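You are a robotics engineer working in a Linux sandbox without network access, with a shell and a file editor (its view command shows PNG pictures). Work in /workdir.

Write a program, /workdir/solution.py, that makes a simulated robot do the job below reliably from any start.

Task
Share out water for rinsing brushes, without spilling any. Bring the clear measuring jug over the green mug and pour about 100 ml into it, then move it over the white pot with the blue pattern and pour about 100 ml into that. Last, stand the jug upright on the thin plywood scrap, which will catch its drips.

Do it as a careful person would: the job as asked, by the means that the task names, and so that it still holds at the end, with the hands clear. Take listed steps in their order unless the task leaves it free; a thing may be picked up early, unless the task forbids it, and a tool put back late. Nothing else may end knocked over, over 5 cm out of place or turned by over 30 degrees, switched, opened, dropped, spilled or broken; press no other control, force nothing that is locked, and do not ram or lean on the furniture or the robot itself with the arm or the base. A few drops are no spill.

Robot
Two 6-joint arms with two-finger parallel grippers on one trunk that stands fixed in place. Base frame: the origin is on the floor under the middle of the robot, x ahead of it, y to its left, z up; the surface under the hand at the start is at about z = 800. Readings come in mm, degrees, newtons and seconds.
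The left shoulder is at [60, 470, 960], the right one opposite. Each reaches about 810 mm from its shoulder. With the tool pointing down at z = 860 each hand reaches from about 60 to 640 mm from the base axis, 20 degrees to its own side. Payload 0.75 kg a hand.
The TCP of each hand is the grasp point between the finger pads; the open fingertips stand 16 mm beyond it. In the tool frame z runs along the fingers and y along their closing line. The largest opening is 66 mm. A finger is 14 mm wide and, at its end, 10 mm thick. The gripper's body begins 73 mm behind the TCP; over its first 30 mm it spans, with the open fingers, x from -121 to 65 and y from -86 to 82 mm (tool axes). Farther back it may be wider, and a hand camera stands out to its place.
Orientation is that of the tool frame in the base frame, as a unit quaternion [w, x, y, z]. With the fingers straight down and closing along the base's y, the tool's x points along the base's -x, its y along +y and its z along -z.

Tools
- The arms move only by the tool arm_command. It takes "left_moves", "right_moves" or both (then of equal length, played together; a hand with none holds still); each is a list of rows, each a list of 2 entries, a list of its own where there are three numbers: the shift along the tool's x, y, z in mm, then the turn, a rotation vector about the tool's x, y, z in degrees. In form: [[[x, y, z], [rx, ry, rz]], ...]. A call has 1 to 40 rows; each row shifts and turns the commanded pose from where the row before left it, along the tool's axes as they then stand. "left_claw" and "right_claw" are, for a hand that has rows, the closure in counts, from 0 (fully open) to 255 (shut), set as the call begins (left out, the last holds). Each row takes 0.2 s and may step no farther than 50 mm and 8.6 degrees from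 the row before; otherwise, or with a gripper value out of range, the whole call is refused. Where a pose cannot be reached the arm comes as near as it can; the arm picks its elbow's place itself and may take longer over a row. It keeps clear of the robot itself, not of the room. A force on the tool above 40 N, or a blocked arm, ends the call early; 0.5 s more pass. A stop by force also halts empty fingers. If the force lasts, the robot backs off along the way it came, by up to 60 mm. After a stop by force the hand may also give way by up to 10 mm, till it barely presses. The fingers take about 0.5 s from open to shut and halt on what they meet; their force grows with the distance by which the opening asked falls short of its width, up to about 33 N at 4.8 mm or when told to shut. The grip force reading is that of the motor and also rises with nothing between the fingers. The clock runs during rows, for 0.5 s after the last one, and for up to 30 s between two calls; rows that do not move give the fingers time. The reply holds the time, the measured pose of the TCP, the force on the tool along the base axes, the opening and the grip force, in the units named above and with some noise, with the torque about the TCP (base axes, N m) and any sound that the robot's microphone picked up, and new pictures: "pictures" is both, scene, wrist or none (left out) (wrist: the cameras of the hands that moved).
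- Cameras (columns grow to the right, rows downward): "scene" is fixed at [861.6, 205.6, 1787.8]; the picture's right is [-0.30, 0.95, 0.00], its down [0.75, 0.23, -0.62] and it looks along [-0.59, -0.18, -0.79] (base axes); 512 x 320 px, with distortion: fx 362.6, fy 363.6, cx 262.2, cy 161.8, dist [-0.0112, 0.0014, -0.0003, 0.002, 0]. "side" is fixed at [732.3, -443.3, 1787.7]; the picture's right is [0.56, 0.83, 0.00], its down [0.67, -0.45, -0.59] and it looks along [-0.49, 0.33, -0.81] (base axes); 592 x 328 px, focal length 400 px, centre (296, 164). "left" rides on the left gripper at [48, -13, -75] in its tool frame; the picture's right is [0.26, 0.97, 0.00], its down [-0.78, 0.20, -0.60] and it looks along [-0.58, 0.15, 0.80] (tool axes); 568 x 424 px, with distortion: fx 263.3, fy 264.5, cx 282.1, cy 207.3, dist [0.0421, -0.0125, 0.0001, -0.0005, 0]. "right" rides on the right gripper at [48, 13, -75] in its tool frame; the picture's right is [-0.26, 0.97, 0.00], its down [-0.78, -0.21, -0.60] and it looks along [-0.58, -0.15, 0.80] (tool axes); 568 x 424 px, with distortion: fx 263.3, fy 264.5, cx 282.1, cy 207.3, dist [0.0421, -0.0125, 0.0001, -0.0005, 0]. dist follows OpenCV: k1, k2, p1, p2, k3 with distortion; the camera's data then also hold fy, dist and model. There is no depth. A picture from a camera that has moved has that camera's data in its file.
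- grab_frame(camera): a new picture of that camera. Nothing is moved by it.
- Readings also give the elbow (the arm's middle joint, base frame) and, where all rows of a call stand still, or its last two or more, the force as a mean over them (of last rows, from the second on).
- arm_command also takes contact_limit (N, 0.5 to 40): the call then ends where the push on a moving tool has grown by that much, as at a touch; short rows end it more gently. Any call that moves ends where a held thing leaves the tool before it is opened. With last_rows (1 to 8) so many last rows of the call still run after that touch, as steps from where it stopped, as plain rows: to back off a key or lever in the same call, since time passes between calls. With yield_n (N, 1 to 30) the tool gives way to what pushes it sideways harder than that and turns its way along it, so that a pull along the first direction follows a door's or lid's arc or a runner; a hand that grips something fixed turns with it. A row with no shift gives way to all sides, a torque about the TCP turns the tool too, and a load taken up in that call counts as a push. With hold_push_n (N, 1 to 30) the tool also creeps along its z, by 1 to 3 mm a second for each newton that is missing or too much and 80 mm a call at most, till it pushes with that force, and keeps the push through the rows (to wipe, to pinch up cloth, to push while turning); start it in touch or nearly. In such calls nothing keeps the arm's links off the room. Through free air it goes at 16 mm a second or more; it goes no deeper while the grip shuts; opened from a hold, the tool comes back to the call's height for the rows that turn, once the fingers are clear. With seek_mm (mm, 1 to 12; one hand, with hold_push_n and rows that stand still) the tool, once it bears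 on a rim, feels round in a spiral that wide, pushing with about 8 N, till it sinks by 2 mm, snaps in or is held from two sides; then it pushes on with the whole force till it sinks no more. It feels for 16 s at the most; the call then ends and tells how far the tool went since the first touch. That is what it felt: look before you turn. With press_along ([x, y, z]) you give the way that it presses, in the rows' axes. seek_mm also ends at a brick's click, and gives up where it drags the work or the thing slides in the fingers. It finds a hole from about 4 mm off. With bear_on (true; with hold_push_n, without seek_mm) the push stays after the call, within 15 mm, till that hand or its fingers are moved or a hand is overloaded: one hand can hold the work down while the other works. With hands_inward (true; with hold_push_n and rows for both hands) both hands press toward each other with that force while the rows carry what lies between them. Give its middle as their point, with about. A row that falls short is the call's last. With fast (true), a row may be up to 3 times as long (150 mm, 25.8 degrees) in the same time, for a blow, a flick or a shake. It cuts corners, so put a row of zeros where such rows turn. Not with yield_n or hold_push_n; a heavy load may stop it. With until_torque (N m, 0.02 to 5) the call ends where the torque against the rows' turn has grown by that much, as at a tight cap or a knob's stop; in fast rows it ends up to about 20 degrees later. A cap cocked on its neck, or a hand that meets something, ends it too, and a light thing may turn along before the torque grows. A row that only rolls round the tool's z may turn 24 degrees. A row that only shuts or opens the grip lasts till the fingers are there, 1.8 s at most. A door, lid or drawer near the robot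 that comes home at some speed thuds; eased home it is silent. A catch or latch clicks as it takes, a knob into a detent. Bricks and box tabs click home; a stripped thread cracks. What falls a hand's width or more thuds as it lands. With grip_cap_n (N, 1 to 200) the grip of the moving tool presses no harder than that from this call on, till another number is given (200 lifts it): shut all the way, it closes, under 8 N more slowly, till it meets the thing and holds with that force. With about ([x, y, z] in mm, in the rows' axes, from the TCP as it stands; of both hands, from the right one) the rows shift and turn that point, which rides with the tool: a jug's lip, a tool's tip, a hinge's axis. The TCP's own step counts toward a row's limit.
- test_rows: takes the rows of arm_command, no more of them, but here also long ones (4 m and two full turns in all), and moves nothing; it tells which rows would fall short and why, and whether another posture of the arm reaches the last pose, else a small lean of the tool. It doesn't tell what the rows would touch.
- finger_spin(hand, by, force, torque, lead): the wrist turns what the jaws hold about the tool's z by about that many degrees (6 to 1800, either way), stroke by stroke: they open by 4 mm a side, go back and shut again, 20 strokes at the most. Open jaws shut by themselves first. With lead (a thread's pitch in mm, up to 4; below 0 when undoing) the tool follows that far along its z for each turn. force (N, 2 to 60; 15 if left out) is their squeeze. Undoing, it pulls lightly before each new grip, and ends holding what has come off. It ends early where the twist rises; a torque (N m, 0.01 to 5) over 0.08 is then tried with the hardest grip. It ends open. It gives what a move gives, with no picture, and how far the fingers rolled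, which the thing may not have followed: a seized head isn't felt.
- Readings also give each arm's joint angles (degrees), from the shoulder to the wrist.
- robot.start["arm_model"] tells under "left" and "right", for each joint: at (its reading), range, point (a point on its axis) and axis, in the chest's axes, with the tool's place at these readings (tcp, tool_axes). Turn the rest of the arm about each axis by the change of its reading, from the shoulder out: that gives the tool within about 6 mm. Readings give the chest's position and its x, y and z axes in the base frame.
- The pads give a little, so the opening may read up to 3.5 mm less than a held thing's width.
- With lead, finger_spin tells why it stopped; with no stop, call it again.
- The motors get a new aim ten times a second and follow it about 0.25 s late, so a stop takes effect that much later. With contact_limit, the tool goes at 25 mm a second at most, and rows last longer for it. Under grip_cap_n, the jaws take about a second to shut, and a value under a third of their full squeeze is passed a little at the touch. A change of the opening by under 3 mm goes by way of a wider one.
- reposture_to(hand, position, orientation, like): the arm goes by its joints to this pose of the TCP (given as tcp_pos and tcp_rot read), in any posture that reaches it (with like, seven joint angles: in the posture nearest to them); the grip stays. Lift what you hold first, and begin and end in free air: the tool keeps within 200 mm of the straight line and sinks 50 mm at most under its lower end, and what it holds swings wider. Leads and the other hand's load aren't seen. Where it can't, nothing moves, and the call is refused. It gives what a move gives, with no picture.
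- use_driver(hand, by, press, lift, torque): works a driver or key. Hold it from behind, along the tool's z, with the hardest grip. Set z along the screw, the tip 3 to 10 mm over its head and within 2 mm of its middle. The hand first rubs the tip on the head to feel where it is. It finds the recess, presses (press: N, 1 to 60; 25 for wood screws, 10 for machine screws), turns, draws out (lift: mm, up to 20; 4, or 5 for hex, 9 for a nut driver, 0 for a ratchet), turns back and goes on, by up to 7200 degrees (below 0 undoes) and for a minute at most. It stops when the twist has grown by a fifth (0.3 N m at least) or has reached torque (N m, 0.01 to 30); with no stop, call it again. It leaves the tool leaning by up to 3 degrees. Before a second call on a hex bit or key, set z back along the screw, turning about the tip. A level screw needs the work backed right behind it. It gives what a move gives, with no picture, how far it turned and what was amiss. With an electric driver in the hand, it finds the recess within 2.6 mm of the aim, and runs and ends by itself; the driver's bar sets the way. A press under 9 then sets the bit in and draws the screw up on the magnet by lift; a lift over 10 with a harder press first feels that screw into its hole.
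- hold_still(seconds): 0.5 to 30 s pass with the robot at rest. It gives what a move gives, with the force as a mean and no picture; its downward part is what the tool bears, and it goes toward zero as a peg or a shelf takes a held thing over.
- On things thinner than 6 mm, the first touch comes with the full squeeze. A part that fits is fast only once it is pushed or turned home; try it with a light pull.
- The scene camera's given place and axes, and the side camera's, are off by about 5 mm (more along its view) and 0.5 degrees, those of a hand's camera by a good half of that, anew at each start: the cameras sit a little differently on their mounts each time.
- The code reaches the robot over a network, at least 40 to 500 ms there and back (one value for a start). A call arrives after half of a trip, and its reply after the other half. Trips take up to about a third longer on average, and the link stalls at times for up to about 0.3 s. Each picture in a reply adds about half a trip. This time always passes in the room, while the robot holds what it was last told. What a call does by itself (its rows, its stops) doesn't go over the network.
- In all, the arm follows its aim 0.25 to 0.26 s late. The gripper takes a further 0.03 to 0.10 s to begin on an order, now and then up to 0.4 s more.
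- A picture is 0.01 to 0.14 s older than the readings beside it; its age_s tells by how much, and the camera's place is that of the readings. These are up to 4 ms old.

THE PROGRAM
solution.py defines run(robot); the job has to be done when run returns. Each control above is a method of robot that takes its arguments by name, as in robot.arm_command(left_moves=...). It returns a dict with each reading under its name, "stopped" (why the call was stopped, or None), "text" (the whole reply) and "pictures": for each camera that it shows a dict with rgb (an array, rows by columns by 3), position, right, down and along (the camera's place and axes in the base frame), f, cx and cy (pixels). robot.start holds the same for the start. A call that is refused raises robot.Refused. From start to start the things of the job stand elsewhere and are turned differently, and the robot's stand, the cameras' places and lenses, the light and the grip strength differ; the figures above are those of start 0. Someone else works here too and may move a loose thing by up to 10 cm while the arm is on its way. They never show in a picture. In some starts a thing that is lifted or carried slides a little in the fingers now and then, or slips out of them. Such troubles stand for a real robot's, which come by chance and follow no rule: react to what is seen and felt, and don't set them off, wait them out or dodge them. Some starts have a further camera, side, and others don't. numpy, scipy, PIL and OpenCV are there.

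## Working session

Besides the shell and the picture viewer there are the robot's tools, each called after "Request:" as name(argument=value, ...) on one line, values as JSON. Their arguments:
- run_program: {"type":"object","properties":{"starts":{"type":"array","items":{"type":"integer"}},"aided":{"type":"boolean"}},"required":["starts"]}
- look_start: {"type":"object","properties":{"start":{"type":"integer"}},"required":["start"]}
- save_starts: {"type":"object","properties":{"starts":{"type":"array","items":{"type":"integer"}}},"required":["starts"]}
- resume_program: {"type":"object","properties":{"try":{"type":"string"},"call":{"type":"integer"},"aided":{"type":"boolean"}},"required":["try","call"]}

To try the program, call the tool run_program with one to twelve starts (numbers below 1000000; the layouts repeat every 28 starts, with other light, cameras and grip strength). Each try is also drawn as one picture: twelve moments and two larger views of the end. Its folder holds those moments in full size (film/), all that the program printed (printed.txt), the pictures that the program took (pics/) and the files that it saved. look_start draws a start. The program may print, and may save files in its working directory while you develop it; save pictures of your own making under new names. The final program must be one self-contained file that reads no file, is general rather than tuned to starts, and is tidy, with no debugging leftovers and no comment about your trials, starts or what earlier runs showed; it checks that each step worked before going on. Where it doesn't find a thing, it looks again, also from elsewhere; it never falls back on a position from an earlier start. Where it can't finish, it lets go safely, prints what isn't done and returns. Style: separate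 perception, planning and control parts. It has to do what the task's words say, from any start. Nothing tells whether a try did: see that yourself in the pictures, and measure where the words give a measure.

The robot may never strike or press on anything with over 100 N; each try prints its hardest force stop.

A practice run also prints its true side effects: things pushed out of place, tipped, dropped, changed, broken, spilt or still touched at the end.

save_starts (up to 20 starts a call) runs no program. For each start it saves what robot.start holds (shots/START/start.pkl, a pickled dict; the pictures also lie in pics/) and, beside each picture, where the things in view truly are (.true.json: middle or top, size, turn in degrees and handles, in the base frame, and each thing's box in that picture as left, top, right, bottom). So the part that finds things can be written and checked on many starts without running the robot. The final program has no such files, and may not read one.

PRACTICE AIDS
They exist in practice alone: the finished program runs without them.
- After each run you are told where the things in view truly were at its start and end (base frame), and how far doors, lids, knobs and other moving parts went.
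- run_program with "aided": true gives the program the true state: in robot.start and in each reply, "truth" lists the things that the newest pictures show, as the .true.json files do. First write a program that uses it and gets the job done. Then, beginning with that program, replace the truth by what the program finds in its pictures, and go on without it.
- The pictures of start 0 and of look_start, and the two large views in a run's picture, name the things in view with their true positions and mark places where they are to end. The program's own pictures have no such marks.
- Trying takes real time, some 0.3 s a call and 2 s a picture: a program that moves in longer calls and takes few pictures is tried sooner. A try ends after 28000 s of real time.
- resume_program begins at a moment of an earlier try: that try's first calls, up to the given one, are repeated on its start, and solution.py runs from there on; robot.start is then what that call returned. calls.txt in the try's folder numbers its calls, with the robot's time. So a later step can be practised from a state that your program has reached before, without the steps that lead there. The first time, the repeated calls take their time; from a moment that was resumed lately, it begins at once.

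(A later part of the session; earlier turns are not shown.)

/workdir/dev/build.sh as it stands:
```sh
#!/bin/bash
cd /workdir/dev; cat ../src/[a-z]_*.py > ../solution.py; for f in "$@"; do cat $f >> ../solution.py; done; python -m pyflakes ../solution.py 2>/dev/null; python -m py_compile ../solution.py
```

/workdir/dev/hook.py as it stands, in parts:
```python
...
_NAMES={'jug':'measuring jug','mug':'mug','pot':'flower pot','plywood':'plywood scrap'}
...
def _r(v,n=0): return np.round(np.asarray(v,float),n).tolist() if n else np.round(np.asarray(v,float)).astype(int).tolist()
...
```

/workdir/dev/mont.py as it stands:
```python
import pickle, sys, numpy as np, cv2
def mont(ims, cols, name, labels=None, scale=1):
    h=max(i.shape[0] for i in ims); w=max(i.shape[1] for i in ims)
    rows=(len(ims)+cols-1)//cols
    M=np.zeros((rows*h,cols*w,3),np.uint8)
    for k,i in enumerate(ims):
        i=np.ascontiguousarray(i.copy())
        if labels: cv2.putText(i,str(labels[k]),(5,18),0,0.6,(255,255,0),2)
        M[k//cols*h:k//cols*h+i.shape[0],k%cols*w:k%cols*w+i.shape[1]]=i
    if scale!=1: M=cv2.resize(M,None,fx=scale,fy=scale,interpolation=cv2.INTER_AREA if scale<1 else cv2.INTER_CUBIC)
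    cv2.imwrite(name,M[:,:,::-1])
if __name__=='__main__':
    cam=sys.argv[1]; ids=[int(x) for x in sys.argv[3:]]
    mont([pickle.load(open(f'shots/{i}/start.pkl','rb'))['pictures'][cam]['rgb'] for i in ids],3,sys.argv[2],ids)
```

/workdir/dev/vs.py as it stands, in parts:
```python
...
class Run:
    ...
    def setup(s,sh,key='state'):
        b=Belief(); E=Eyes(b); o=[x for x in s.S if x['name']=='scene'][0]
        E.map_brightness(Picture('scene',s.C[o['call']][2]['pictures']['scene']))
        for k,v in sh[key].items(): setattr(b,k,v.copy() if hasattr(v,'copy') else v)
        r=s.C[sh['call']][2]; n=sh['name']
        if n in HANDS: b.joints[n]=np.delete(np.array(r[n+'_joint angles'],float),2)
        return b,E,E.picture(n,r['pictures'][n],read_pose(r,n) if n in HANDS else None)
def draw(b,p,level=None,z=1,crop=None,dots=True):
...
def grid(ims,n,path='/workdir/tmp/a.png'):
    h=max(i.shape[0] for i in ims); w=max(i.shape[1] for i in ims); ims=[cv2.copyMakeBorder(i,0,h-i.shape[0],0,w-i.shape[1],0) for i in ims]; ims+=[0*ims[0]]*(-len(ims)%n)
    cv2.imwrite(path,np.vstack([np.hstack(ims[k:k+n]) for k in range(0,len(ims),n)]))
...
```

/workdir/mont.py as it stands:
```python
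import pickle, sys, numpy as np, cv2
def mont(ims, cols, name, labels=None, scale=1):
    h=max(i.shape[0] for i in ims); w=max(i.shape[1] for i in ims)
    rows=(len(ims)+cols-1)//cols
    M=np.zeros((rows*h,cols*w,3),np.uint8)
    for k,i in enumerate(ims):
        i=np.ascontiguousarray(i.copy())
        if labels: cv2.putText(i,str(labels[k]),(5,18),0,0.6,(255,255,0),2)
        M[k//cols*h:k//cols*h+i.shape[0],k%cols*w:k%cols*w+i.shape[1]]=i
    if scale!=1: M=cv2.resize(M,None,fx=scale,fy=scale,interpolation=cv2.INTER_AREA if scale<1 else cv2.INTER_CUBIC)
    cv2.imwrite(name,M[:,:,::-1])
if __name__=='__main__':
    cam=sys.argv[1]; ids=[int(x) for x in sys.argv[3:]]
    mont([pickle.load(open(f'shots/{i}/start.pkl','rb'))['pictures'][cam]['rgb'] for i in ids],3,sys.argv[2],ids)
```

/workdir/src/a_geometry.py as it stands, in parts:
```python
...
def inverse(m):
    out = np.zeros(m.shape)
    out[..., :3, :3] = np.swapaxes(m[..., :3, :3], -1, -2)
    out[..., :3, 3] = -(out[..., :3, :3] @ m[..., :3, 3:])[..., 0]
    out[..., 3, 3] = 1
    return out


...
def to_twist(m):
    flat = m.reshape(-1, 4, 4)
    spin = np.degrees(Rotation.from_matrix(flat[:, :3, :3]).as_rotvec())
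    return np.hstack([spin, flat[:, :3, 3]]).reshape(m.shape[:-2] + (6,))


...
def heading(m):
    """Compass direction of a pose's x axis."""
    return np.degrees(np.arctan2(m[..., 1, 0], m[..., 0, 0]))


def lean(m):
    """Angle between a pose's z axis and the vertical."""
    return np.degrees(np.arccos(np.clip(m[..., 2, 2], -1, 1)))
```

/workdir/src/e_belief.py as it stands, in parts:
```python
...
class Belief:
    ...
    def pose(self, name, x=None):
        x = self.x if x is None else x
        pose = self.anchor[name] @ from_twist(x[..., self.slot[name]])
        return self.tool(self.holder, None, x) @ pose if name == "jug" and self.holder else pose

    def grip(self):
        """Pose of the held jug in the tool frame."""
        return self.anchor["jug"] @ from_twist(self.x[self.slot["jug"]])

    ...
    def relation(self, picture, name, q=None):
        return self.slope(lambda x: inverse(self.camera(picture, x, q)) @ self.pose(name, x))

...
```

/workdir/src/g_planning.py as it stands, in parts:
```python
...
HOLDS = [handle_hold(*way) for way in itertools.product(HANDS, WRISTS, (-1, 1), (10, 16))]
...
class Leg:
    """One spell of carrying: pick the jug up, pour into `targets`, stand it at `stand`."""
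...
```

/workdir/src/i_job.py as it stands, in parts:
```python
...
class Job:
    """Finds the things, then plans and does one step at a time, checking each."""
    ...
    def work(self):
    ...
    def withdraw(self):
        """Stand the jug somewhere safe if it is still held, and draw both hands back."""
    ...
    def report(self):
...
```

```bash
cd /workdir; sed -n 290,540p src/i_job.py; cat dev/hook.py dev/y1.py dev/lib.py
```

```text
                if np.diff(sorted(opinions)).min(initial=np.inf) < self.AGREEMENT:
                    break
        if not opinions:
            self.doubt_thing("jug", "the water in the jug could not be seen")
        self.account(float(np.median(opinions)))
        self.gauged = True

    def account(self, volume):
        """Book what has left the jug to the vessel whose turn it is."""
        if self.volume is not None:
            self.poured[self.waiting[0]] += self.volume - volume
        self.volume = volume

    # --- pouring ----------------------------------------------------------------------------

    def tip(self, target, bearing, first, last, speed):
        """Tip the jug from one tilt to another, its lip staying over the target."""
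        hold, tilts = self.held(), np.linspace(first, last, 2 + int(abs(last - first) / 3))
        path = self.planner.pour_postures(hold, target, bearing, tilts)
        if not (joint_margin(path) > 0).all():
            raise Trouble(f"the jug cannot be tipped over the {target} from here")
        self.arms.follow(hold.hand, path, speed)

    def take_aim(self, target, bearing, tilt):
        """Make sure that the lip of the tipped jug is where it should be."""
        b, place = self.belief, self.belief.pose(target)
        for allowed in (6, 6, 9, RIMS[target][0] / 3):
            seen = self.see_held(target)
            if "jug" not in seen or self.has_moved(target, place, 12) or not self.held().pours:
                break
            lips = apply(np.array([b.pose("jug"), *self.planner.pour_poses(target, bearing, [tilt])]), LIP[None])
            if np.linalg.norm(lips[0] - lips[1]) < allowed:
                return
            self.tip(target, bearing, tilt, tilt, Arms.SLOW)
            self.arms.settle(self.hold.hand)
        raise Trouble(f"the jug's lip was not seen over the {target}")

    def upright(self, way):
        """Bring the tipped jug upright, back along the postures `way`."""
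        b, hand = self.belief, self.hold.hand
        for last_try in (False, False, True):
            back = way[lean(b.tool(hand, way[:, None]) @ b.grip())[:, 0] < lean(b.pose("jug")) - 3][::-1]
            try:
                return self.arms.follow(hand, np.vstack([self.arms.aim[hand], back, way[0]]), Arms.CAREFUL)
            except Trouble:
                if last_try or self.has_slipped_out():
                    raise

    def pour(self, target, bearing, offset):
        """Pour what the target still lacks, erring on the low side. Returns the tilt that was reached.

        `offset` is how much more tilt than its shape suggests the jug has been seen to need.
        """
        b, hand = self.belief, self.hold.hand
        way = usable_part(self.planner.pour_postures(self.held(), target, bearing, np.arange(0, 81, 4)))
        brink = tilt_for_volume(self.volume) - 6
        try:
            self.tip(target, bearing, 0, brink, Arms.CAREFUL)
            self.take_aim(target, bearing, brink)
            lack, before = self.PORTION - self.poured[target], self.volume
            keep = before - lack + min(18 * b.tilt_doubt(), lack / 5)
            full = tilt_for_volume(keep) + offset
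            self.tip(target, bearing, brink, brink + 4, Arms.SLOW)
            self.account(keep)
            self.gauged = False
            self.tip(target, bearing, brink + 4, full, Arms.GENTLE)
            self.arms.wait(3.0)
            self.see_held(target)
            reached = float(lean(b.pose("jug")))
            self.account(min(before, capacity(reached - offset)))
            self.tip(target, bearing, full, min(brink, full - 8), Arms.CAREFUL)
            self.arms.wait(1.0)
        finally:
            self.upright(way)
        self.arms.bear(hand, self.weight())
        self.arms.wait(1.0)
        return reached

    def has_enough(self, target):
        return self.poured[target] > self.PORTION - self.NEAR_ENOUGH or self.volume < self.NEAR_ENOUGH

    def serve(self, target):
        """Bring the jug over the target and pour, topping up until the jug has given a portion."""
        b, planner, place = self.belief, self.planner, self.belief.pose(target)
        bearings = np.arange(0, 360, 10)
        costs = planner.pour_costs(self.held(), target, bearings)
        bearings = bearings[np.argsort(costs)[:min(8, np.isfinite(costs).sum())]]
        works = planner.pour_postures(self.held(), target, bearings, POUR_TILTS)
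        choice = self.carry(works[:, 0])
        bearing, work = bearings[choice], works[choice, [0, 2, 4, 6, 10, 8]]
        self.arrive(target, work)
        watcher = OTHER[self.hold.hand]
        post, offset = b.joints[watcher], 0.0
        for _ in range(4):
            if self.has_moved(target, place, 15) or not self.held().pours:
                return
            if np.isinf(planner.pour_costs(self.held(), target, [bearing])[0]):
                raise Trouble(f"the jug cannot be tipped over the {target} as it is held now")
            reached = self.pour(target, bearing, offset)
            self.gauge()
            if self.has_enough(target):
                return
            offset = reached - tilt_for_volume(self.volume)
            self.carry(work[:1])
            self.go(watcher, post)
            if target not in self.see_held(target):
                self.arrive(target, work)
        raise Trouble(f"the {target} has not had its portion")

    # --- standing the jug -----------------------------------------------------------------------

    def set_down(self, stand):
        """Carry the jug over a stand, make sure of the place, lower it and let go."""
        b, planner = self.belief, self.planner
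        places = {name: b.pose(name) for name in ("mug", "pot", "plywood")}
        way_up = usable_part(planner.way_up(self.held(), stand))
        self.carry(way_up[:1:-1])
        on_board = stand[2, 3] > TABLE_Z + 1
        beside = "plywood" if on_board else min(places, key=lambda name: math.dist(places[name][:2, 3], stand[:2, 3]))
        self.arrive(beside, np.vstack([planner.way_in(self.held(), stand)[:1], way_up[::-2], way_up[2]]))
        self.glance(self.fixed, list(places))
        if any(self.has_moved(name, place, 15) for name, place in places.items()):
            return
        if on_board:
            stand = shift(*(b.pose("plywood") - places["plywood"])[:2, 3], 0) @ stand
        self.lower(stand, beside)

    def lower(self, stand, beside):
        """Lower the jug to just over its stand, look at how it hangs, then stand it and let go."""
        b, arms, planner, hand = self.belief, self.arms, self.planner, self.hold.hand
        if np.isinf(planner.stand_cost(self.held(), stand[None])[0]):
            raise Trouble("the jug cannot be stood there as it is held now")
        arms.follow(hand, planner.way_down(self.held(), stand, 25), Arms.SLOW)
        self.see_held(beside)
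        hold = self.held()
        arms.follow(hand, planner.way_down(hold, stand, 10), Arms.GENTLE)
        arms.settle(hand)
        arms.follow(hand, planner.way_down(hold, stand, -2), Arms.GENTLE, free=False)
        arms.bear(hand, 0)
        if b.pose("jug")[2, 3] > stand[2, 3] + 10:
            raise Trouble("the jug did not come down to its stand")
        b.release(stand[2, 3], 5)
        self.hold = None
        self.unseen.append("jug")
        self.let_go(hold)

    def on_plywood(self):
        b = self.belief
        place = (inverse(b.pose("plywood")) @ b.pose("jug"))[:2, 3]
        return (np.abs(place) < np.array(PLYWOOD_SIZE[:2]) / 2 - JUG_FOOT + 10).all()

    # --- the whole ----------------------------------------------------------------------------------

    def step(self):
        """Do the next thing: look for what is in doubt, measure the water, or move the jug."""
        b = self.belief
        if b.overview is None:
            self.survey()
        if not self.hold and "jug" in b.unturned and "jug" not in self.unseen:
            self.unseen.append("jug")
        while self.unseen:
            if self.hold:
                self.carry(self.planner.stations(self.held()))
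            if self.unseen[0] not in b.anchor or not self.inspect(self.unseen[0]):
                self.find(self.unseen[0])
            self.unseen.pop(0)
        if not self.gauged:
            return self.gauge()
        if self.waiting and self.has_enough(self.waiting[0]):
            self.waiting.pop(0)
        if not self.hold and not self.waiting and self.on_plywood():
            self.finished = True
        else:
            self.move_jug()

    def move_jug(self):
        """Plan the rest of the job afresh and do its first move."""
        held = self.hold and self.held()

        def penalty(hold, move):
            return 3 * self.failures[self.hold if hold is held else hold, move]

        leg = self.planner.next_leg(self.waiting, self.spots or [tuple(self.belief.pose("jug")[:2, 3])], held, penalty)
        if leg is None:
            raise Lost("the arms cannot reach what is left of the job")
        attempt = self.hold or leg.hold, "jug" if not held else leg.targets[0] if leg.targets else "plywood"
        try:
            if not held:
                self.pick_up(leg.hold)
            elif leg.targets:
                self.serve(leg.targets[0])
            else:
                self.set_down(leg.stand)
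        except Trouble:
            self.failures[attempt] += 1
            raise

    def forget_jug_if_lost(self):
        if self.has_slipped_out():
            self.belief.drop()
            self.arms.load[self.hold.hand] = 0.0
            self.hold = None
            self.unseen.append("jug")

    def work(self):
        troubles = 0
        for _ in range(self.MOST_STEPS):
            try:
                self.step()
            except Trouble as trouble:
                troubles += 1
                if troubles > self.MOST_TROUBLES:
                    raise Lost(trouble) from trouble
                print(f"Trying again, because {trouble}.")
                self.forget_jug_if_lost()
            if self.finished:
                return
        raise Lost("the job takes too many steps")

    def withdraw(self):
        """Stand the jug somewhere safe if it is still held, and draw both hands back."""
        self.forget_jug_if_lost()
        for stand in self.planner.refuges(self.held(), self.spots)[:40:5] if self.hold else ():
            with contextlib.suppress(Trouble):
                if self.hold:
                    self.carry(usable_part(self.planner.way_up(self.held(), stand))[:1:-1])
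                    self.lower(stand, "plywood")
        for hand in 2 * HANDS:
            with contextlib.suppress(Trouble):
                self.rest(hand)

    def report(self):
        for target, amount in self.poured.items():
            enough = amount > self.PORTION - self.NEAR_ENOUGH
            print(f"The {target} has had about {amount:.0f} ml" + ("." if enough else ": not done."))
        if self.finished:
            print("The jug stands on the plywood.")
        else:
            print("Not done: standing the jug on the plywood" + ("; it is still held." if self.hold else "."))


def run(robot):
    job = Job(robot)
    try:
        job.work()
    except Lost as reason:
        print(f"Stopping, because {reason}.")
    job.withdraw()
    job.report()


# ---- development only ----
import pickle, time
_NAMES={'jug':'measuring jug','mug':'mug','pot':'flower pot','plywood':'plywood scrap'}
class _Log:
    def __init__(s,robot): s._r=robot; s.start=robot.start; s.Refused=robot.Refused; s.calls=[('start',{},robot.start)]; s.truth={}; s.take(robot.start)
    def take(s,r):
        for x in r.get('truth') or []: s.truth[x['name']]=x
    def __getattr__(s,name):
        def call(**kw):
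            try: r=getattr(s._r,name)(**kw)
            except s.Refused as e:
                s.calls.append((name,kw,{'refused':str(e)})); print('REFUSED',name,str(e)[:200]); raise
            s.calls.append((name,kw,r)); s.take(r); return r
        return call
    def save(s): pickle.dump(s.calls,open('calls.pkl','wb'))
def _true(log,name):
    x=log.truth[_NAMES[name]]; off={'jug':14,'mug':19}.get(name,0); a=np.radians(x['yaw'])
    return np.array([x['centre'][0]-off*np.cos(a),x['centre'][1]-off*np.sin(a),x['yaw']+(180 if name=='jug' else 0)])
def _r(v,n=0): return np.round(np.asarray(v,float),n).tolist() if n else np.round(np.asarray(v,float)).astype(int).tolist()
def run(robot):
    log=_Log(robot)
    try: _run(log)
    finally: log.save()
_SHOTS=[]
def _state(b): return dict(x=b.x.copy(),cov=b.cov.copy(),anchor=dict(b.anchor),unturned=set(b.unturned),holder=b.holder,joints=dict(b.joints),opening=dict(b.opening))
def _run(log):
    j=Job(log); b=j.belief; E=j.eyes; obs=E.observe; wl=E.water_level; pic=E.picture
    def picture(name,data,tool=None):
        p=pic(name,data,tool); p.call=len(log.calls)-1; return p
    def observe(p,focus=()):
        st=_state(b); seen=obs(p,focus)
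        _SHOTS.append(dict(kind='obs',call=p.call,name=p.name,focus=list(focus),state=st,after=_state(b),seen={k:(round(f.share,2),round(f.expected)) for k,f in seen.items()})); return seen
    def water_level(p,lo,hi):
        L=wl(p,lo,hi); _SHOTS.append(dict(kind='level',call=p.call,name=p.name,state=_state(b),lo=lo,hi=hi,level=L)); print('DBG level',p.call,L); return L
    E.picture,E.observe,E.water_level=picture,observe,water_level
    try: j.do()
    finally: pickle.dump(_SHOTS,open('shots.pkl','wb'))
import pickle,sys,glob,json
sys.path.insert(0,'/workdir/dev')
from mont import mont
def load(*names):
    src=''.join(open(f).read() for n in names for f in sorted(glob.glob(f'/workdir/src/{n}*.py')))
    open('/workdir/tmp/_m.py','w').write(src); return compile(src,'/workdir/tmp/_m.py','exec')
NAMES={'jug':'measuring jug','mug':'mug','pot':'flower pot','plywood':'plywood scrap'}
def tthing(t,name):
    t=t['truth'] if isinstance(t,dict) and 'truth' in t else t
    t=t['things'] if isinstance(t,dict) else t
    for x in t:
        if x['name']==NAMES[name]: return x
def txy(t,name):
    import numpy as np
    x=tthing(t,name)
    if x is None: return None
    off={'jug':14,'mug':19}.get(name,0); a=np.radians(x['yaw'])
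    return np.array([x['centre'][0]-off*np.cos(a),x['centre'][1]-off*np.sin(a),x['yaw']+(180 if name=='jug' else 0)])
def runlog(run): return pickle.load(open(f'/workdir/runs/{run}/log.pkl','rb'))
```

```bash
cd /workdir; cat > dev/y1.py <<'EOF'
_SHOTS=[]; _TRACE=[]
def _state(b): return dict(x=b.x.copy(),cov=b.cov.copy(),anchor=dict(b.anchor),unturned=set(b.unturned),holder=b.holder,joints=dict(b.joints),opening=dict(b.opening))
def _short(v):
    if isinstance(v,Hold): return f"{v.hand[0]}{'H' if v.widths[0]>5 else 'R'}w{v.wrist}#{HOLDS.index(v) if v in HOLDS else 'held'}{'' if v.pours else '-nopour'}"
    if isinstance(v,Leg): return f"Leg({_short(v.hold)},{v.targets},{_short(v.stand)},last={v.last})"
    if isinstance(v,np.ndarray):
        if v.shape==(4,4): return str(_r([*v[:3,3],heading(v)]))
        return str(_r(v)) if v.size<=6 else f'a{v.shape}'
    if isinstance(v,float): return f'{v:.1f}'
    if callable(v): return 'f'
    if isinstance(v,(list,tuple)): return '['+','.join(_short(x) for x in v[:6])+']'
    return str(v)
def _trace(log,obj,names,depth,extra=None):
    for n in names:
        def wrapf(n,f):
            def g(*a,**k):
                i=len(_TRACE); c0=time.process_time(); _TRACE.append(f"{len(log.calls):4d} t={_now(log):5.0f} "+'  '*depth[0]+n+'('+','.join(_short(x) for x in a)+')')
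                depth[0]+=1
                try:
                    r=f(*a,**k); _TRACE[i]+=f" -> {_short(r)}" if r is not None else ''; return r
                except Exception as e:
                    _TRACE[i]+=f' !! {type(e).__name__}: {e}'; raise
                finally:
                    depth[0]-=1; _TRACE[i]+=f' [{time.process_time()-c0:.0f}s]'+(extra(n) if extra else '')
            return g
        setattr(obj,n,wrapf(n,getattr(obj,n)))
def _now(log):
    for c in log.calls[::-1]:
        if 't' in c[2]: return c[2]['t']
def _instrument(log,j):
    b=j.belief; E=j.eyes; obs=E.observe; wv=E.water_volume; pic=E.picture; depth=[0]
    def picture(name,data,tool=None):
        p=pic(name,data,tool); p.call=len(log.calls)-1; return p
    def observe(p,focus=()):
        st=_state(b); seen=obs(p,focus); s={k:(round(f.share,2),round(f.expected)) for k,f in seen.items()}
        _SHOTS.append(dict(kind='obs',call=p.call,name=p.name,focus=list(focus),state=st,after=_state(b),seen=s))
        t=log.truth.get(_NAMES['jug'],{}); x=f" lean {float(lean(b.pose('jug'))):.1f} true {t.get('tilt')}" if b.holder else ''
        _TRACE.append(f"{p.call:4d}         "+'  '*depth[0]+f"obs {p.name} "+' '.join(f"{k}:{v[0]}/{v[1]}" for k,v in s.items())+' MISSED '*any(f not in s for f in focus)+' '.join(f for f in focus if f not in s)+x)
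        return seen
    def water_volume(p):
        V=wv(p); _SHOTS.append(dict(kind='level',call=p.call,name=p.name,state=_state(b),volume=V)); _TRACE.append(f"{p.call:4d}         "+'  '*depth[0]+f"water {V and round(V)}"); return V
    E.picture,E.observe,E.water_volume=picture,observe,water_volume
    def extra(n):
        if n in('pour','gauge'): return f" vol={j.volume and round(j.volume)} poured={ {k:round(v) for k,v in j.poured.items()} }"
        if n in('pick_up','serve','take_aim') and j.hold: return f" slide={_r(to_twist(inverse(j.hold.tool)@inverse(b.grip())))} w={b.opening[j.hold.hand]}"
        return ''
    _trace(log,j,'survey inspect find sight_jug draw_near pick_up let_go carry arrive gauge tip take_aim upright pour serve set_down lower withdraw post'.split(),depth,extra)
    _trace(log,j.planner,['next_leg'],depth)
def _run(log):
    j=Job(log); _instrument(log,j)
    try:
        try: j.work()
        except Lost as reason: print(f"Stopping, because {reason}.")
        j.withdraw(); j.report()
    finally:
        pickle.dump(_SHOTS,open('shots.pkl','wb')); open('trace.txt','w').write('\n'.join(_TRACE)+'\n')
        print('DBG t',_now(log),'calls',len(log.calls),'cpu',round(time.process_time()))
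EOF
dev/build.sh hook.py y1.py; cat dev/vs.py; cat dev/sc.py; ls runs/019_start11; head -c 1500 runs/019_start11/printed.txt; ls shots | head -50; ls shots/0
```

```text
# vs.py RUN [calls...] : list shots, or draw them with the believed edges
from lib import *
exec(load('a','b','c','d_','e_','f_','g_','h_'))
np.set_printoptions(suppress=True,linewidth=200,precision=1)
class Run:
    def __init__(s,run):
        s.C=pickle.load(open(f'/workdir/runs/{run}/calls.pkl','rb')); s.S=pickle.load(open(f'/workdir/runs/{run}/shots.pkl','rb'))
    def setup(s,sh,key='state'):
        b=Belief(); E=Eyes(b); o=[x for x in s.S if x['name']=='scene'][0]
        E.map_brightness(Picture('scene',s.C[o['call']][2]['pictures']['scene']))
        for k,v in sh[key].items(): setattr(b,k,v.copy() if hasattr(v,'copy') else v)
        r=s.C[sh['call']][2]; n=sh['name']
        if n in HANDS: b.joints[n]=np.delete(np.array(r[n+'_joint angles'],float),2)
        return b,E,E.picture(n,r['pictures'][n],read_pose(r,n) if n in HANDS else None)
def draw(b,p,level=None,z=1,crop=None,dots=True):
    im=cv2.resize(p.rgb[...,::-1],None,fx=z,fy=z,interpolation=cv2.INTER_CUBIC).copy()
    for n in b.anchor:
        pose=b.relation(p,n)[0]
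        for col,e in [((0,255,255),None)]+([((255,0,255),water_edges(level,b.pose(n)[2,:3])[::3])] if n=='jug' and level else []):
            v=b.view(p,n,pose,b.pose(n),b.blockers(p,n),e)
            for px,c in zip(v.pixels,v.contrast):
                if dots: cv2.circle(im,tuple(np.rint((px+.5)*z-.5).astype(int).tolist()),0 if z<2 else 1,col if c>.6 else (0,0,255) if e is None else col,-1)
    if crop:
        c=p.project(apply(b.relation(p,'jug')[0],np.array([[0,0,60.]])))[0]*z; im=cv2.getRectSubPix(im,(crop,crop),tuple(c.tolist()))
    return im
def grid(ims,n,path='/workdir/tmp/a.png'):
    h=max(i.shape[0] for i in ims); w=max(i.shape[1] for i in ims); ims=[cv2.copyMakeBorder(i,0,h-i.shape[0],0,w-i.shape[1],0) for i in ims]; ims+=[0*ims[0]]*(-len(ims)%n)
    cv2.imwrite(path,np.vstack([np.hstack(ims[k:k+n]) for k in range(0,len(ims),n)]))
if __name__=='__main__':
    R=Run(sys.argv[1])
    if len(sys.argv)==2:
        for sh in R.S: print(sh['call'],sh['name'],*((sh['focus'],sh['seen']) if sh['kind']=='obs' else ('LEVEL',sh['level'])))
    else:
        ims=[]
        for c in map(int,sys.argv[2:]):
            sh=[x for x in R.S if x['call']==c][-1]; b,E,p=R.setup(sh,'after' if 'after' in sh else 'state'); im=draw(b,p,sh.get('level'))
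            cv2.putText(im,str(c),(5,20),0,.7,(0,255,0),2); ims.append(im)
        grid(ims,2 if len(ims)<5 else 3)
import pickle,sys,numpy as np
np.set_printoptions(suppress=True,linewidth=200,precision=1)
C=pickle.load(open(f'/workdir/runs/{sys.argv[1]}/calls.pkl','rb')); H=sys.argv[4] if len(sys.argv)>4 else 'right'
for i in range(int(sys.argv[2]),min(len(C),int(sys.argv[3]))):
    n,kw,r=C[i]
    rows=kw.get(H+'_moves',[]); m=np.array([[np.linalg.norm(a),np.linalg.norm(b)] for a,b in rows]).reshape(-1,2)
    print(i,n,{k:v for k,v in kw.items() if 'moves' not in k and k not in('position','orientation','like')},len(rows),m.max(0,initial=0),r.get('t'),np.delete(r.get(H+'_joint angles',[0]*7),2),r.get(H+'_tcp_pos'),r.get(H+'_contact_force'),r.get(H+'_grip_width'),r.get('stopped') or '',r.get('refused',''))
calls.pkl
calls.txt
film
film.png
pics
printed.txt
shots.pkl
solution.py
stand 60 [319, 313, 307]
DBG jug right 15 ['mug', 'pot'] True
full 60 [317, 315, 317, 315]
Traceback (most recent call last):
  File "solution.py", line 1883, in run
    try: _run(log)
         ~~~~^^^^^
  File "solution.py", line 1915, in _run
    c=j.carry(works[:,0]); bearing=bearings[c]; j.watch('plywood',works[c,::2]); j.see_held('plywood')
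  File "solution.py", line 1674, in carry
    self.arms.follow(hand, path, Arms.CAREFUL)
    ~~~~~~~~~~~~~~~~^^^^^^^^^^^^^^^^^^^^^^^^^^
  File "solution.py", line 1428, in follow
    self.send(hand, postures)
    ~~~~~~~~~^^^^^^^^^^^^^^^^
  File "solution.py", line 1410, in send
    raise Trouble(f"the {hand} arm was stopped: {reply['stopped'] or 'it fell short'}")
<run_path>.Trouble: the right arm was stopped: stopped in row 14 (right hand): the force on the tool passed its limit at 40 N (the readings are from after the stop); the commanded pose is now the measured one
0
1
10
11
12
13
14
15
16
17
18
19
2
20
21
22
23
24
25
26
27
28
29
3
30
31
32
33
34
35
36
37
38
39
4
5
6
7
8
9
pics
start.pkl
```

Request:
run_program(starts=[14], aided=true)

```text
start 14: the program ran to its end; ended at 454 s after 146 calls; force stops 0; side effects: none; picture: runs/020_start14/film.png
truly, at the start (base frame, mm): measuring jug middle [327.0, -120.0, 872.0], turned 179.0 degrees; mug middle [465.0, 69.0, 847.0], turned 80.0 degrees; flower pot middle [488.0, -397.0, 863.0], turned 51.0 degrees; plywood scrap middle [341.0, 82.0, 803.0], turned -89.0 degrees
truly, at the end (base frame, mm): measuring jug middle [332.0, 80.0, 878.0], turned 179.0 degrees; mug middle [465.0, 69.0, 847.0], turned 80.0 degrees; flower pot middle [488.0, -397.0, 863.0], turned 51.0 degrees; plywood scrap middle [341.0, 82.0, 803.0], turned -89.0 degrees; spray bottle trigger middle [583.0, 674.0, 1025.0], turned to -0.0 degrees (shut 0.0, open 20.0)
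truly, parts that move: spray bottle trigger turns from 0 (shut) to 20 (open) degrees: -0 at the start, -0 to -0 on the way, -0 at the end; measuring tape slides from 0 (shut) to 50 (open) mm: 50 at the start, 44 to 50 on the way, 50 at the end; measuring tape hook slides from 0 (shut) to 50 (open) mm: 50 at the start, 50 to 50 on the way, 50 at the end
The mug has had about 94 ml.
The pot has had about 109 ml.
The jug stands on the plywood.
DBG t 454.0 calls 147 cpu 112
```

```bash
cd /workdir; cat runs/020_start14/trace.txt
```

```text
   3 t=    2 survey() [21s]
   7           obs scene mug:0.81/96 plywood:0.86/64 pot:0.96/63 jug:0.83/85
   8           obs side mug:0.89/97 plywood:0.92/60 pot:0.94/81 jug:1.0/85
   3           obs left mug:0.8/96 plywood:0.84/70 jug:0.98/43
   4           obs right plywood:0.94/33 pot:0.76/22 jug:0.91/68
   9 t=   11 inspect(mug) -> True [2s]
   9 t=   11   post(left,[mug],f) -> True [0s]
  10           obs left mug:0.73/93 plywood:1.0/45 jug:0.86/29
  11 t=   38 inspect(plywood) -> True [1s]
  11 t=   38   post(left,[plywood],f) -> True [0s]
  12           obs left mug:0.7/44 plywood:0.83/70 jug:0.97/37
  13 t=   44 inspect(pot) -> True [1s]
  13 t=   44   post(right,[pot],f) -> True [1s]
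  15           obs right pot:0.86/56
  16 t=   54 inspect(jug) -> True [2s]
  16 t=   54   post(right,[jug],f) -> True [0s]
  17           obs right mug:0.83/63 plywood:0.88/32 pot:0.82/43 jug:0.86/92
  18 t=   59 gauge() [6s] vol=300 poured={'mug': 0, 'pot': 0}
  18 t=   59   post(right,[jug],f) -> True [1s]
  19           obs right mug:0.64/56 plywood:0.83/70 jug:0.6/131
  19           water 302
  20 t=   66   post(right,[jug],f) -> True [1s]
  21           obs right mug:0.73/75 plywood:0.9/41 jug:0.74/140
  21           water 298
  22 t=   73 next_leg([mug,pot],[[345.9,-121.1]],None,f) -> Leg(rHw-1#11,['mug', 'pot'],[345, 78, 806, 0],last=True) [2s]
  22 t=   73 pick_up(rHw-1#11) [6s] slide=[1, 0, -3, 1, 0, 1] w=9.6
  22 t=   73   sight_jug(rHw-1#11) -> True [1s]
  22 t=   73     post(right,[jug],f) -> True [1s]
  25             obs right mug:1.0/24 plywood:0.94/48 jug:0.82/157
  26 t=   89   draw_near(rHw-1#11) -> True [3s]
  29             obs scene mug:0.78/96 plywood:0.85/65 pot:0.94/62 jug:0.76/115
  30             obs side mug:0.91/97 plywood:0.9/61 pot:0.95/82 jug:0.89/122
  31             obs right mug:0.85/53 jug:0.83/36
  34             obs scene mug:0.79/96 plywood:0.86/65 pot:0.99/61 jug:0.82/111
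  35             obs side mug:0.89/97 plywood:0.9/61 pot:0.94/82 jug:0.88/119
  36             obs right jug:0.72/53
  42           obs scene mug:0.78/96 plywood:0.86/65 pot:0.92/60 jug:0.73/79 lean 0.8 true 1
  43           obs side mug:0.87/97 plywood:0.9/61 pot:0.95/81 jug:0.8/88 lean 0.8 true 1
  44 t=  126 next_leg([mug,pot],[[346.8,-120.3]],rHw-1#held,f) -> Leg(rHw-1#held,['mug', 'pot'],[346, 80, 806, 0],last=True) [2s]
  44 t=  126 serve(mug) [10s] slide=[0, 0, -4, 1, 1, 0] w=9.5
  44 t=  126   carry(a(7, 6)) -> 0 [0s]
  45 t=  133   arrive(mug,a(6, 6)) [3s]
  45 t=  133     post(left,[jug,mug],f,a(6, 6)) -> True [1s]
  46             obs left mug:0.73/89 plywood:0.98/48 pot:0.66/56 jug:0.86/107 lean 0.3 true 0
  47 t=  139   pour(mug,10,0.0) -> 64.3 [4s] vol=207 poured={'mug': 94, 'pot': 0}
  47 t=  139     tip(mug,10,0,52.3,[22,4.0]) [0s]
  48 t=  146     take_aim(mug,10,52.3) [2s] slide=[0, 0, -3, 1, -1, 0] w=9.6
  48               obs left mug:0.74/89 plywood:0.98/47 pot:0.64/52 jug:0.73/140 lean 52.1 true 52
  49 t=  146     tip(mug,10,52.3,56.3,[8,1.8]) [0s]
  50 t=  151     tip(mug,10,56.3,64.3,[3,0.7]) [0s]
  52             obs left mug:0.7/89 plywood:0.98/47 jug:0.72/139 lean 64.3 true 64
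  53 t=  160     tip(mug,10,64.3,52.3,[22,4.0]) [0s]
  55 t=  166     upright(a(21, 6)) [0s]
  58 t=  175   gauge() [2s] vol=206 poured={'mug': 94, 'pot': 0}
  58             obs left mug:0.73/89 plywood:0.98/47 pot:0.67/57 jug:0.88/113 lean 0.8 true 1
  58             water 206
  59 t=  176 next_leg([pot],[[346.8,-120.3]],rHw-1#held,f) -> Leg(rHw-1#held,['pot'],[345, 80, 806, 0],last=True) [1s]
  59 t=  176 serve(pot) [45s] slide=[-1, 2, -4, -2, 2, 2] w=9.4
  59 t=  176   carry(a(8, 6)) -> 0 [1s]
  61 t=  192   arrive(pot,a(6, 6)) [4s]
  61 t=  192     post(left,[jug,pot],f,a(6, 6)) -> True [1s]
  64             obs left pot:0.68/50 MISSED jug lean 0.1 true 0
  65             obs scene mug:0.66/29 pot:0.78/59 jug:0.76/86 lean 0.4 true 0
  66             obs side mug:0.86/90 plywood:0.86/43 pot:0.88/82 jug:0.84/91 lean 0.5 true 0
  67 t=  204   pour(pot,270,0.0) -> 70.4 [8s] vol=125 poured={'mug': 94, 'pot': 81}
  67 t=  204     tip(pot,270,0,58.3,[22,4.0]) [0s]
  68 t=  213     take_aim(pot,270,58.3) [3s] slide=[-1, 1, -4, 1, 1, 2] w=9.5
  68               obs left pot:0.62/64 MISSED jug lean 58.4 true 58
  69               obs scene mug:0.68/28 pot:0.69/51 MISSED jug lean 58.4 true 58
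  70               obs side mug:0.88/89 plywood:0.88/42 pot:0.78/81 jug:0.76/97 lean 58.7 true 58
  71 t=  214     tip(pot,270,58.3,62.3,[8,1.8]) [0s]
  72 t=  220     tip(pot,270,62.3,71.2,[3,0.7]) [0s]
  74             obs left pot:0.67/64 MISSED jug lean 71.2 true 70
  75             obs scene mug:0.69/29 pot:0.74/56 jug:0.62/50 lean 70.4 true 70
  76             obs side mug:0.9/89 plywood:0.85/41 pot:0.78/81 jug:0.59/70 lean 70.4 true 70
  77 t=  229     tip(pot,270,71.2,58.3,[22,4.0]) [0s]
  79 t=  238     upright(a(21, 6)) [0s]
  82 t=  248   gauge() [4s] vol=127 poured={'mug': 94, 'pot': 79}
  82 t=  248     carry(a(14, 6)) -> 0 [1s]
  86 t=  262     post(left,[jug],f) -> True [1s]
  87             obs left pot:0.93/28 jug:0.76/126 lean 1.3 true 1
  87             water 130
  88 t=  270   carry([[52, 14, 106, 86, -48, -69]]) -> 0 [1s]
  93           obs left pot:0.65/51 jug:0.54/86 lean 0.4 true 1
  94           obs scene mug:0.67/30 pot:0.88/58 jug:0.82/82 lean 0.5 true 1
  95           obs side mug:0.87/90 plywood:0.86/42 pot:0.9/81 jug:0.84/90 lean 0.6 true 1
  96 t=  293   pour(pot,270,0.2) -> 70.9 [17s] vol=121 poured={'mug': 94, 'pot': 85}
  96 t=  293     tip(pot,270,0,64.2,[22,4.0]) [0s]
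  97 t=  302     take_aim(pot,270,64.2) [12s] slide=[-2, 1, -2, -6, 19, 12] w=9.4
  97               obs left pot:0.66/64 MISSED jug lean 64.2 true 64
  98               obs scene mug:0.72/29 pot:0.68/54 jug:0.53/42 lean 66.1 true 64
  99               obs side mug:0.88/90 plywood:0.86/42 pot:0.79/81 jug:0.66/96 lean 63.8 true 64
 100 t=  303       tip(pot,270,64.2,64.2,[8,1.8]) [0s]
 101               obs left pot:0.7/64 MISSED jug lean 64.6 true 65
 102               obs scene mug:0.69/32 pot:0.7/54 jug:0.58/42 lean 67.3 true 65
 103               obs side mug:0.88/90 plywood:0.85/41 pot:0.78/81 jug:0.83/96 lean 64.8 true 65
 104 t=  311       tip(pot,270,64.2,64.2,[8,1.8]) [0s]
 105               obs left pot:0.69/64 jug:0.52/61 lean 63.4 true 64
 106               obs scene mug:0.71/31 pot:0.65/54 MISSED jug lean 63.4 true 64
 107               obs side mug:0.85/89 plywood:0.85/41 pot:0.76/81 jug:0.84/95 lean 62.6 true 64
 108 t=  318     tip(pot,270,64.2,68.2,[8,1.8]) [0s]
 109 t=  326     tip(pot,270,68.2,71.9,[3,0.7]) [0s]
 111             obs left pot:0.68/64 MISSED jug lean 72.1 true 73
 112             obs scene mug:0.69/29 pot:0.69/53 jug:0.58/48 lean 71.3 true 73
 113             obs side mug:0.86/88 plywood:0.85/40 pot:0.79/81 jug:0.61/68 lean 70.9 true 73
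 114 t=  333     tip(pot,270,71.9,63.9,[22,4.0]) [0s]
 116 t=  342     upright(a(21, 6)) [0s]
 119 t=  352   gauge() [8s] vol=97 poured={'mug': 94, 'pot': 109}
 119 t=  352     carry(a(14, 6)) -> 0 [1s]
 123 t=  367     post(left,[jug],f) -> True [1s]
 124             obs left pot:0.96/40 jug:0.77/126 lean 2.8 true 3
 124             water 95
 125 t=  375     post(left,[jug],f) -> True [1s]
 126             obs left jug:0.74/135 lean 3.3 true 4
 126             water 97
 127 t=  382 next_leg([],[[346.8,-120.3]],rHw-1#held,f) -> Leg(rHw-1#held,[],[347, 80, 806, 0],last=True) [2s]
 127 t=  382 set_down([347, 80, 806, 0]) [8s]
 127 t=  382   carry(a(6, 6)) -> 0 [1s]
 129 t=  400   arrive(plywood,a(6, 6)) [3s]
 129 t=  400     post(left,[jug,plywood],f,a(6, 6)) -> True [3s]
 130             obs left mug:0.81/78 plywood:0.83/69 pot:0.67/52 jug:0.77/86 lean 1.3 true 2
 131           obs scene mug:0.76/96 plywood:0.85/59 pot:0.94/57 jug:0.83/82 lean 1.5 true 2
 132           obs side mug:0.92/97 plywood:1.0/49 pot:0.95/81 jug:0.87/95 lean 1.6 true 2
 133 t=  408   lower([347, 81, 806, 0],plywood) [3s]
 134             obs left mug:0.81/78 plywood:0.65/69 pot:0.68/52 jug:0.84/134 lean 0.4 true 0
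 138 t=  426     let_go(rHw-1#held) [0s]
 140 t=  432 inspect(jug) -> True [2s]
 140 t=  432   post(left,[jug],f) -> True [1s]
 145           obs left mug:0.7/77 plywood:0.88/64 pot:0.63/46 jug:0.74/148
 146 t=  448 withdraw() [0s]
```

View /workdir/runs/020_start14/film.png

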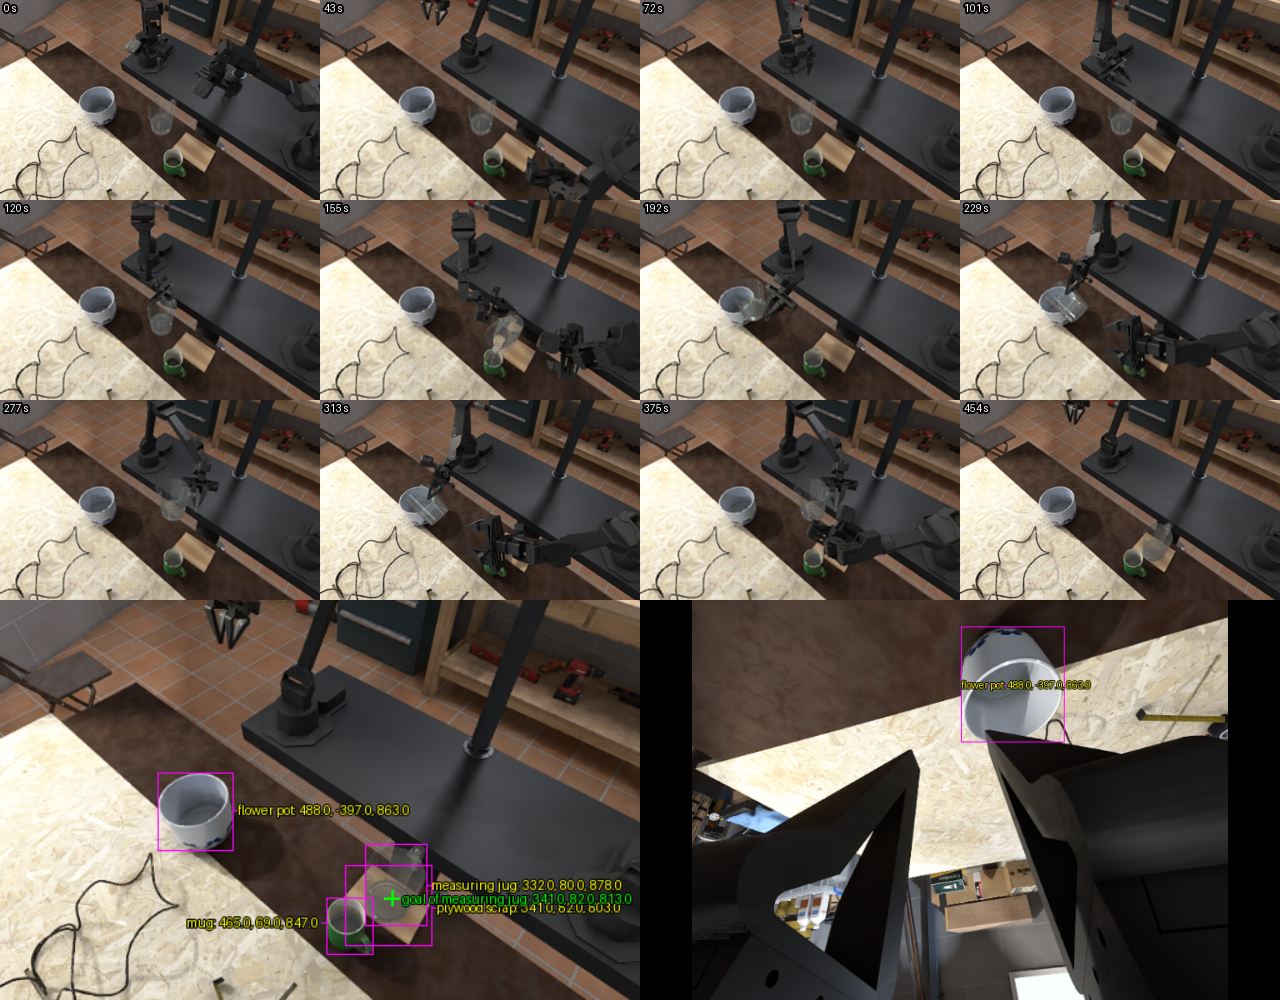

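```bash
cd /workdir/dev; cat > vz.py <<'EOF'
# vz.py RUN calls... : zoomed crops around the jug, plain and with believed edges (before the update)
from vs import *
R=Run(sys.argv[1]); ims=[]; ims2=[]
for c in sys.argv[2:]:
    key='after' if c.endswith('a') else 'state'; c=int(c.rstrip('a'))
    sh=[x for x in R.S if x['call']==c and x['kind']=='obs'][-1]; b,E,p=R.setup(sh,key)
    d=np.linalg.norm(b.relation(p,'jug')[0][:3,3]); z=max(1,min(5,300/(260*p.focal[0]/d)))
    a=draw(b,p,None,z,330,False); a2=draw(b,p,None,z,330)
    cv2.putText(a,f"{c} {p.name} {d:.0f}",(5,20),0,.6,(0,255,0),2); ims.append(a); ims2.append(a2)
n=4; out=[]
for k in range(0,len(ims),n):
    pad=[0*ims[0]]*(n-len(ims[k:k+n])); out+=ims[k:k+n]+pad+ims2[k:k+n]+pad
grid(out,n)
EOF
python vz.py 020_start14 64 68 69 70 74 75 76 98
```

```text
(no output)
```

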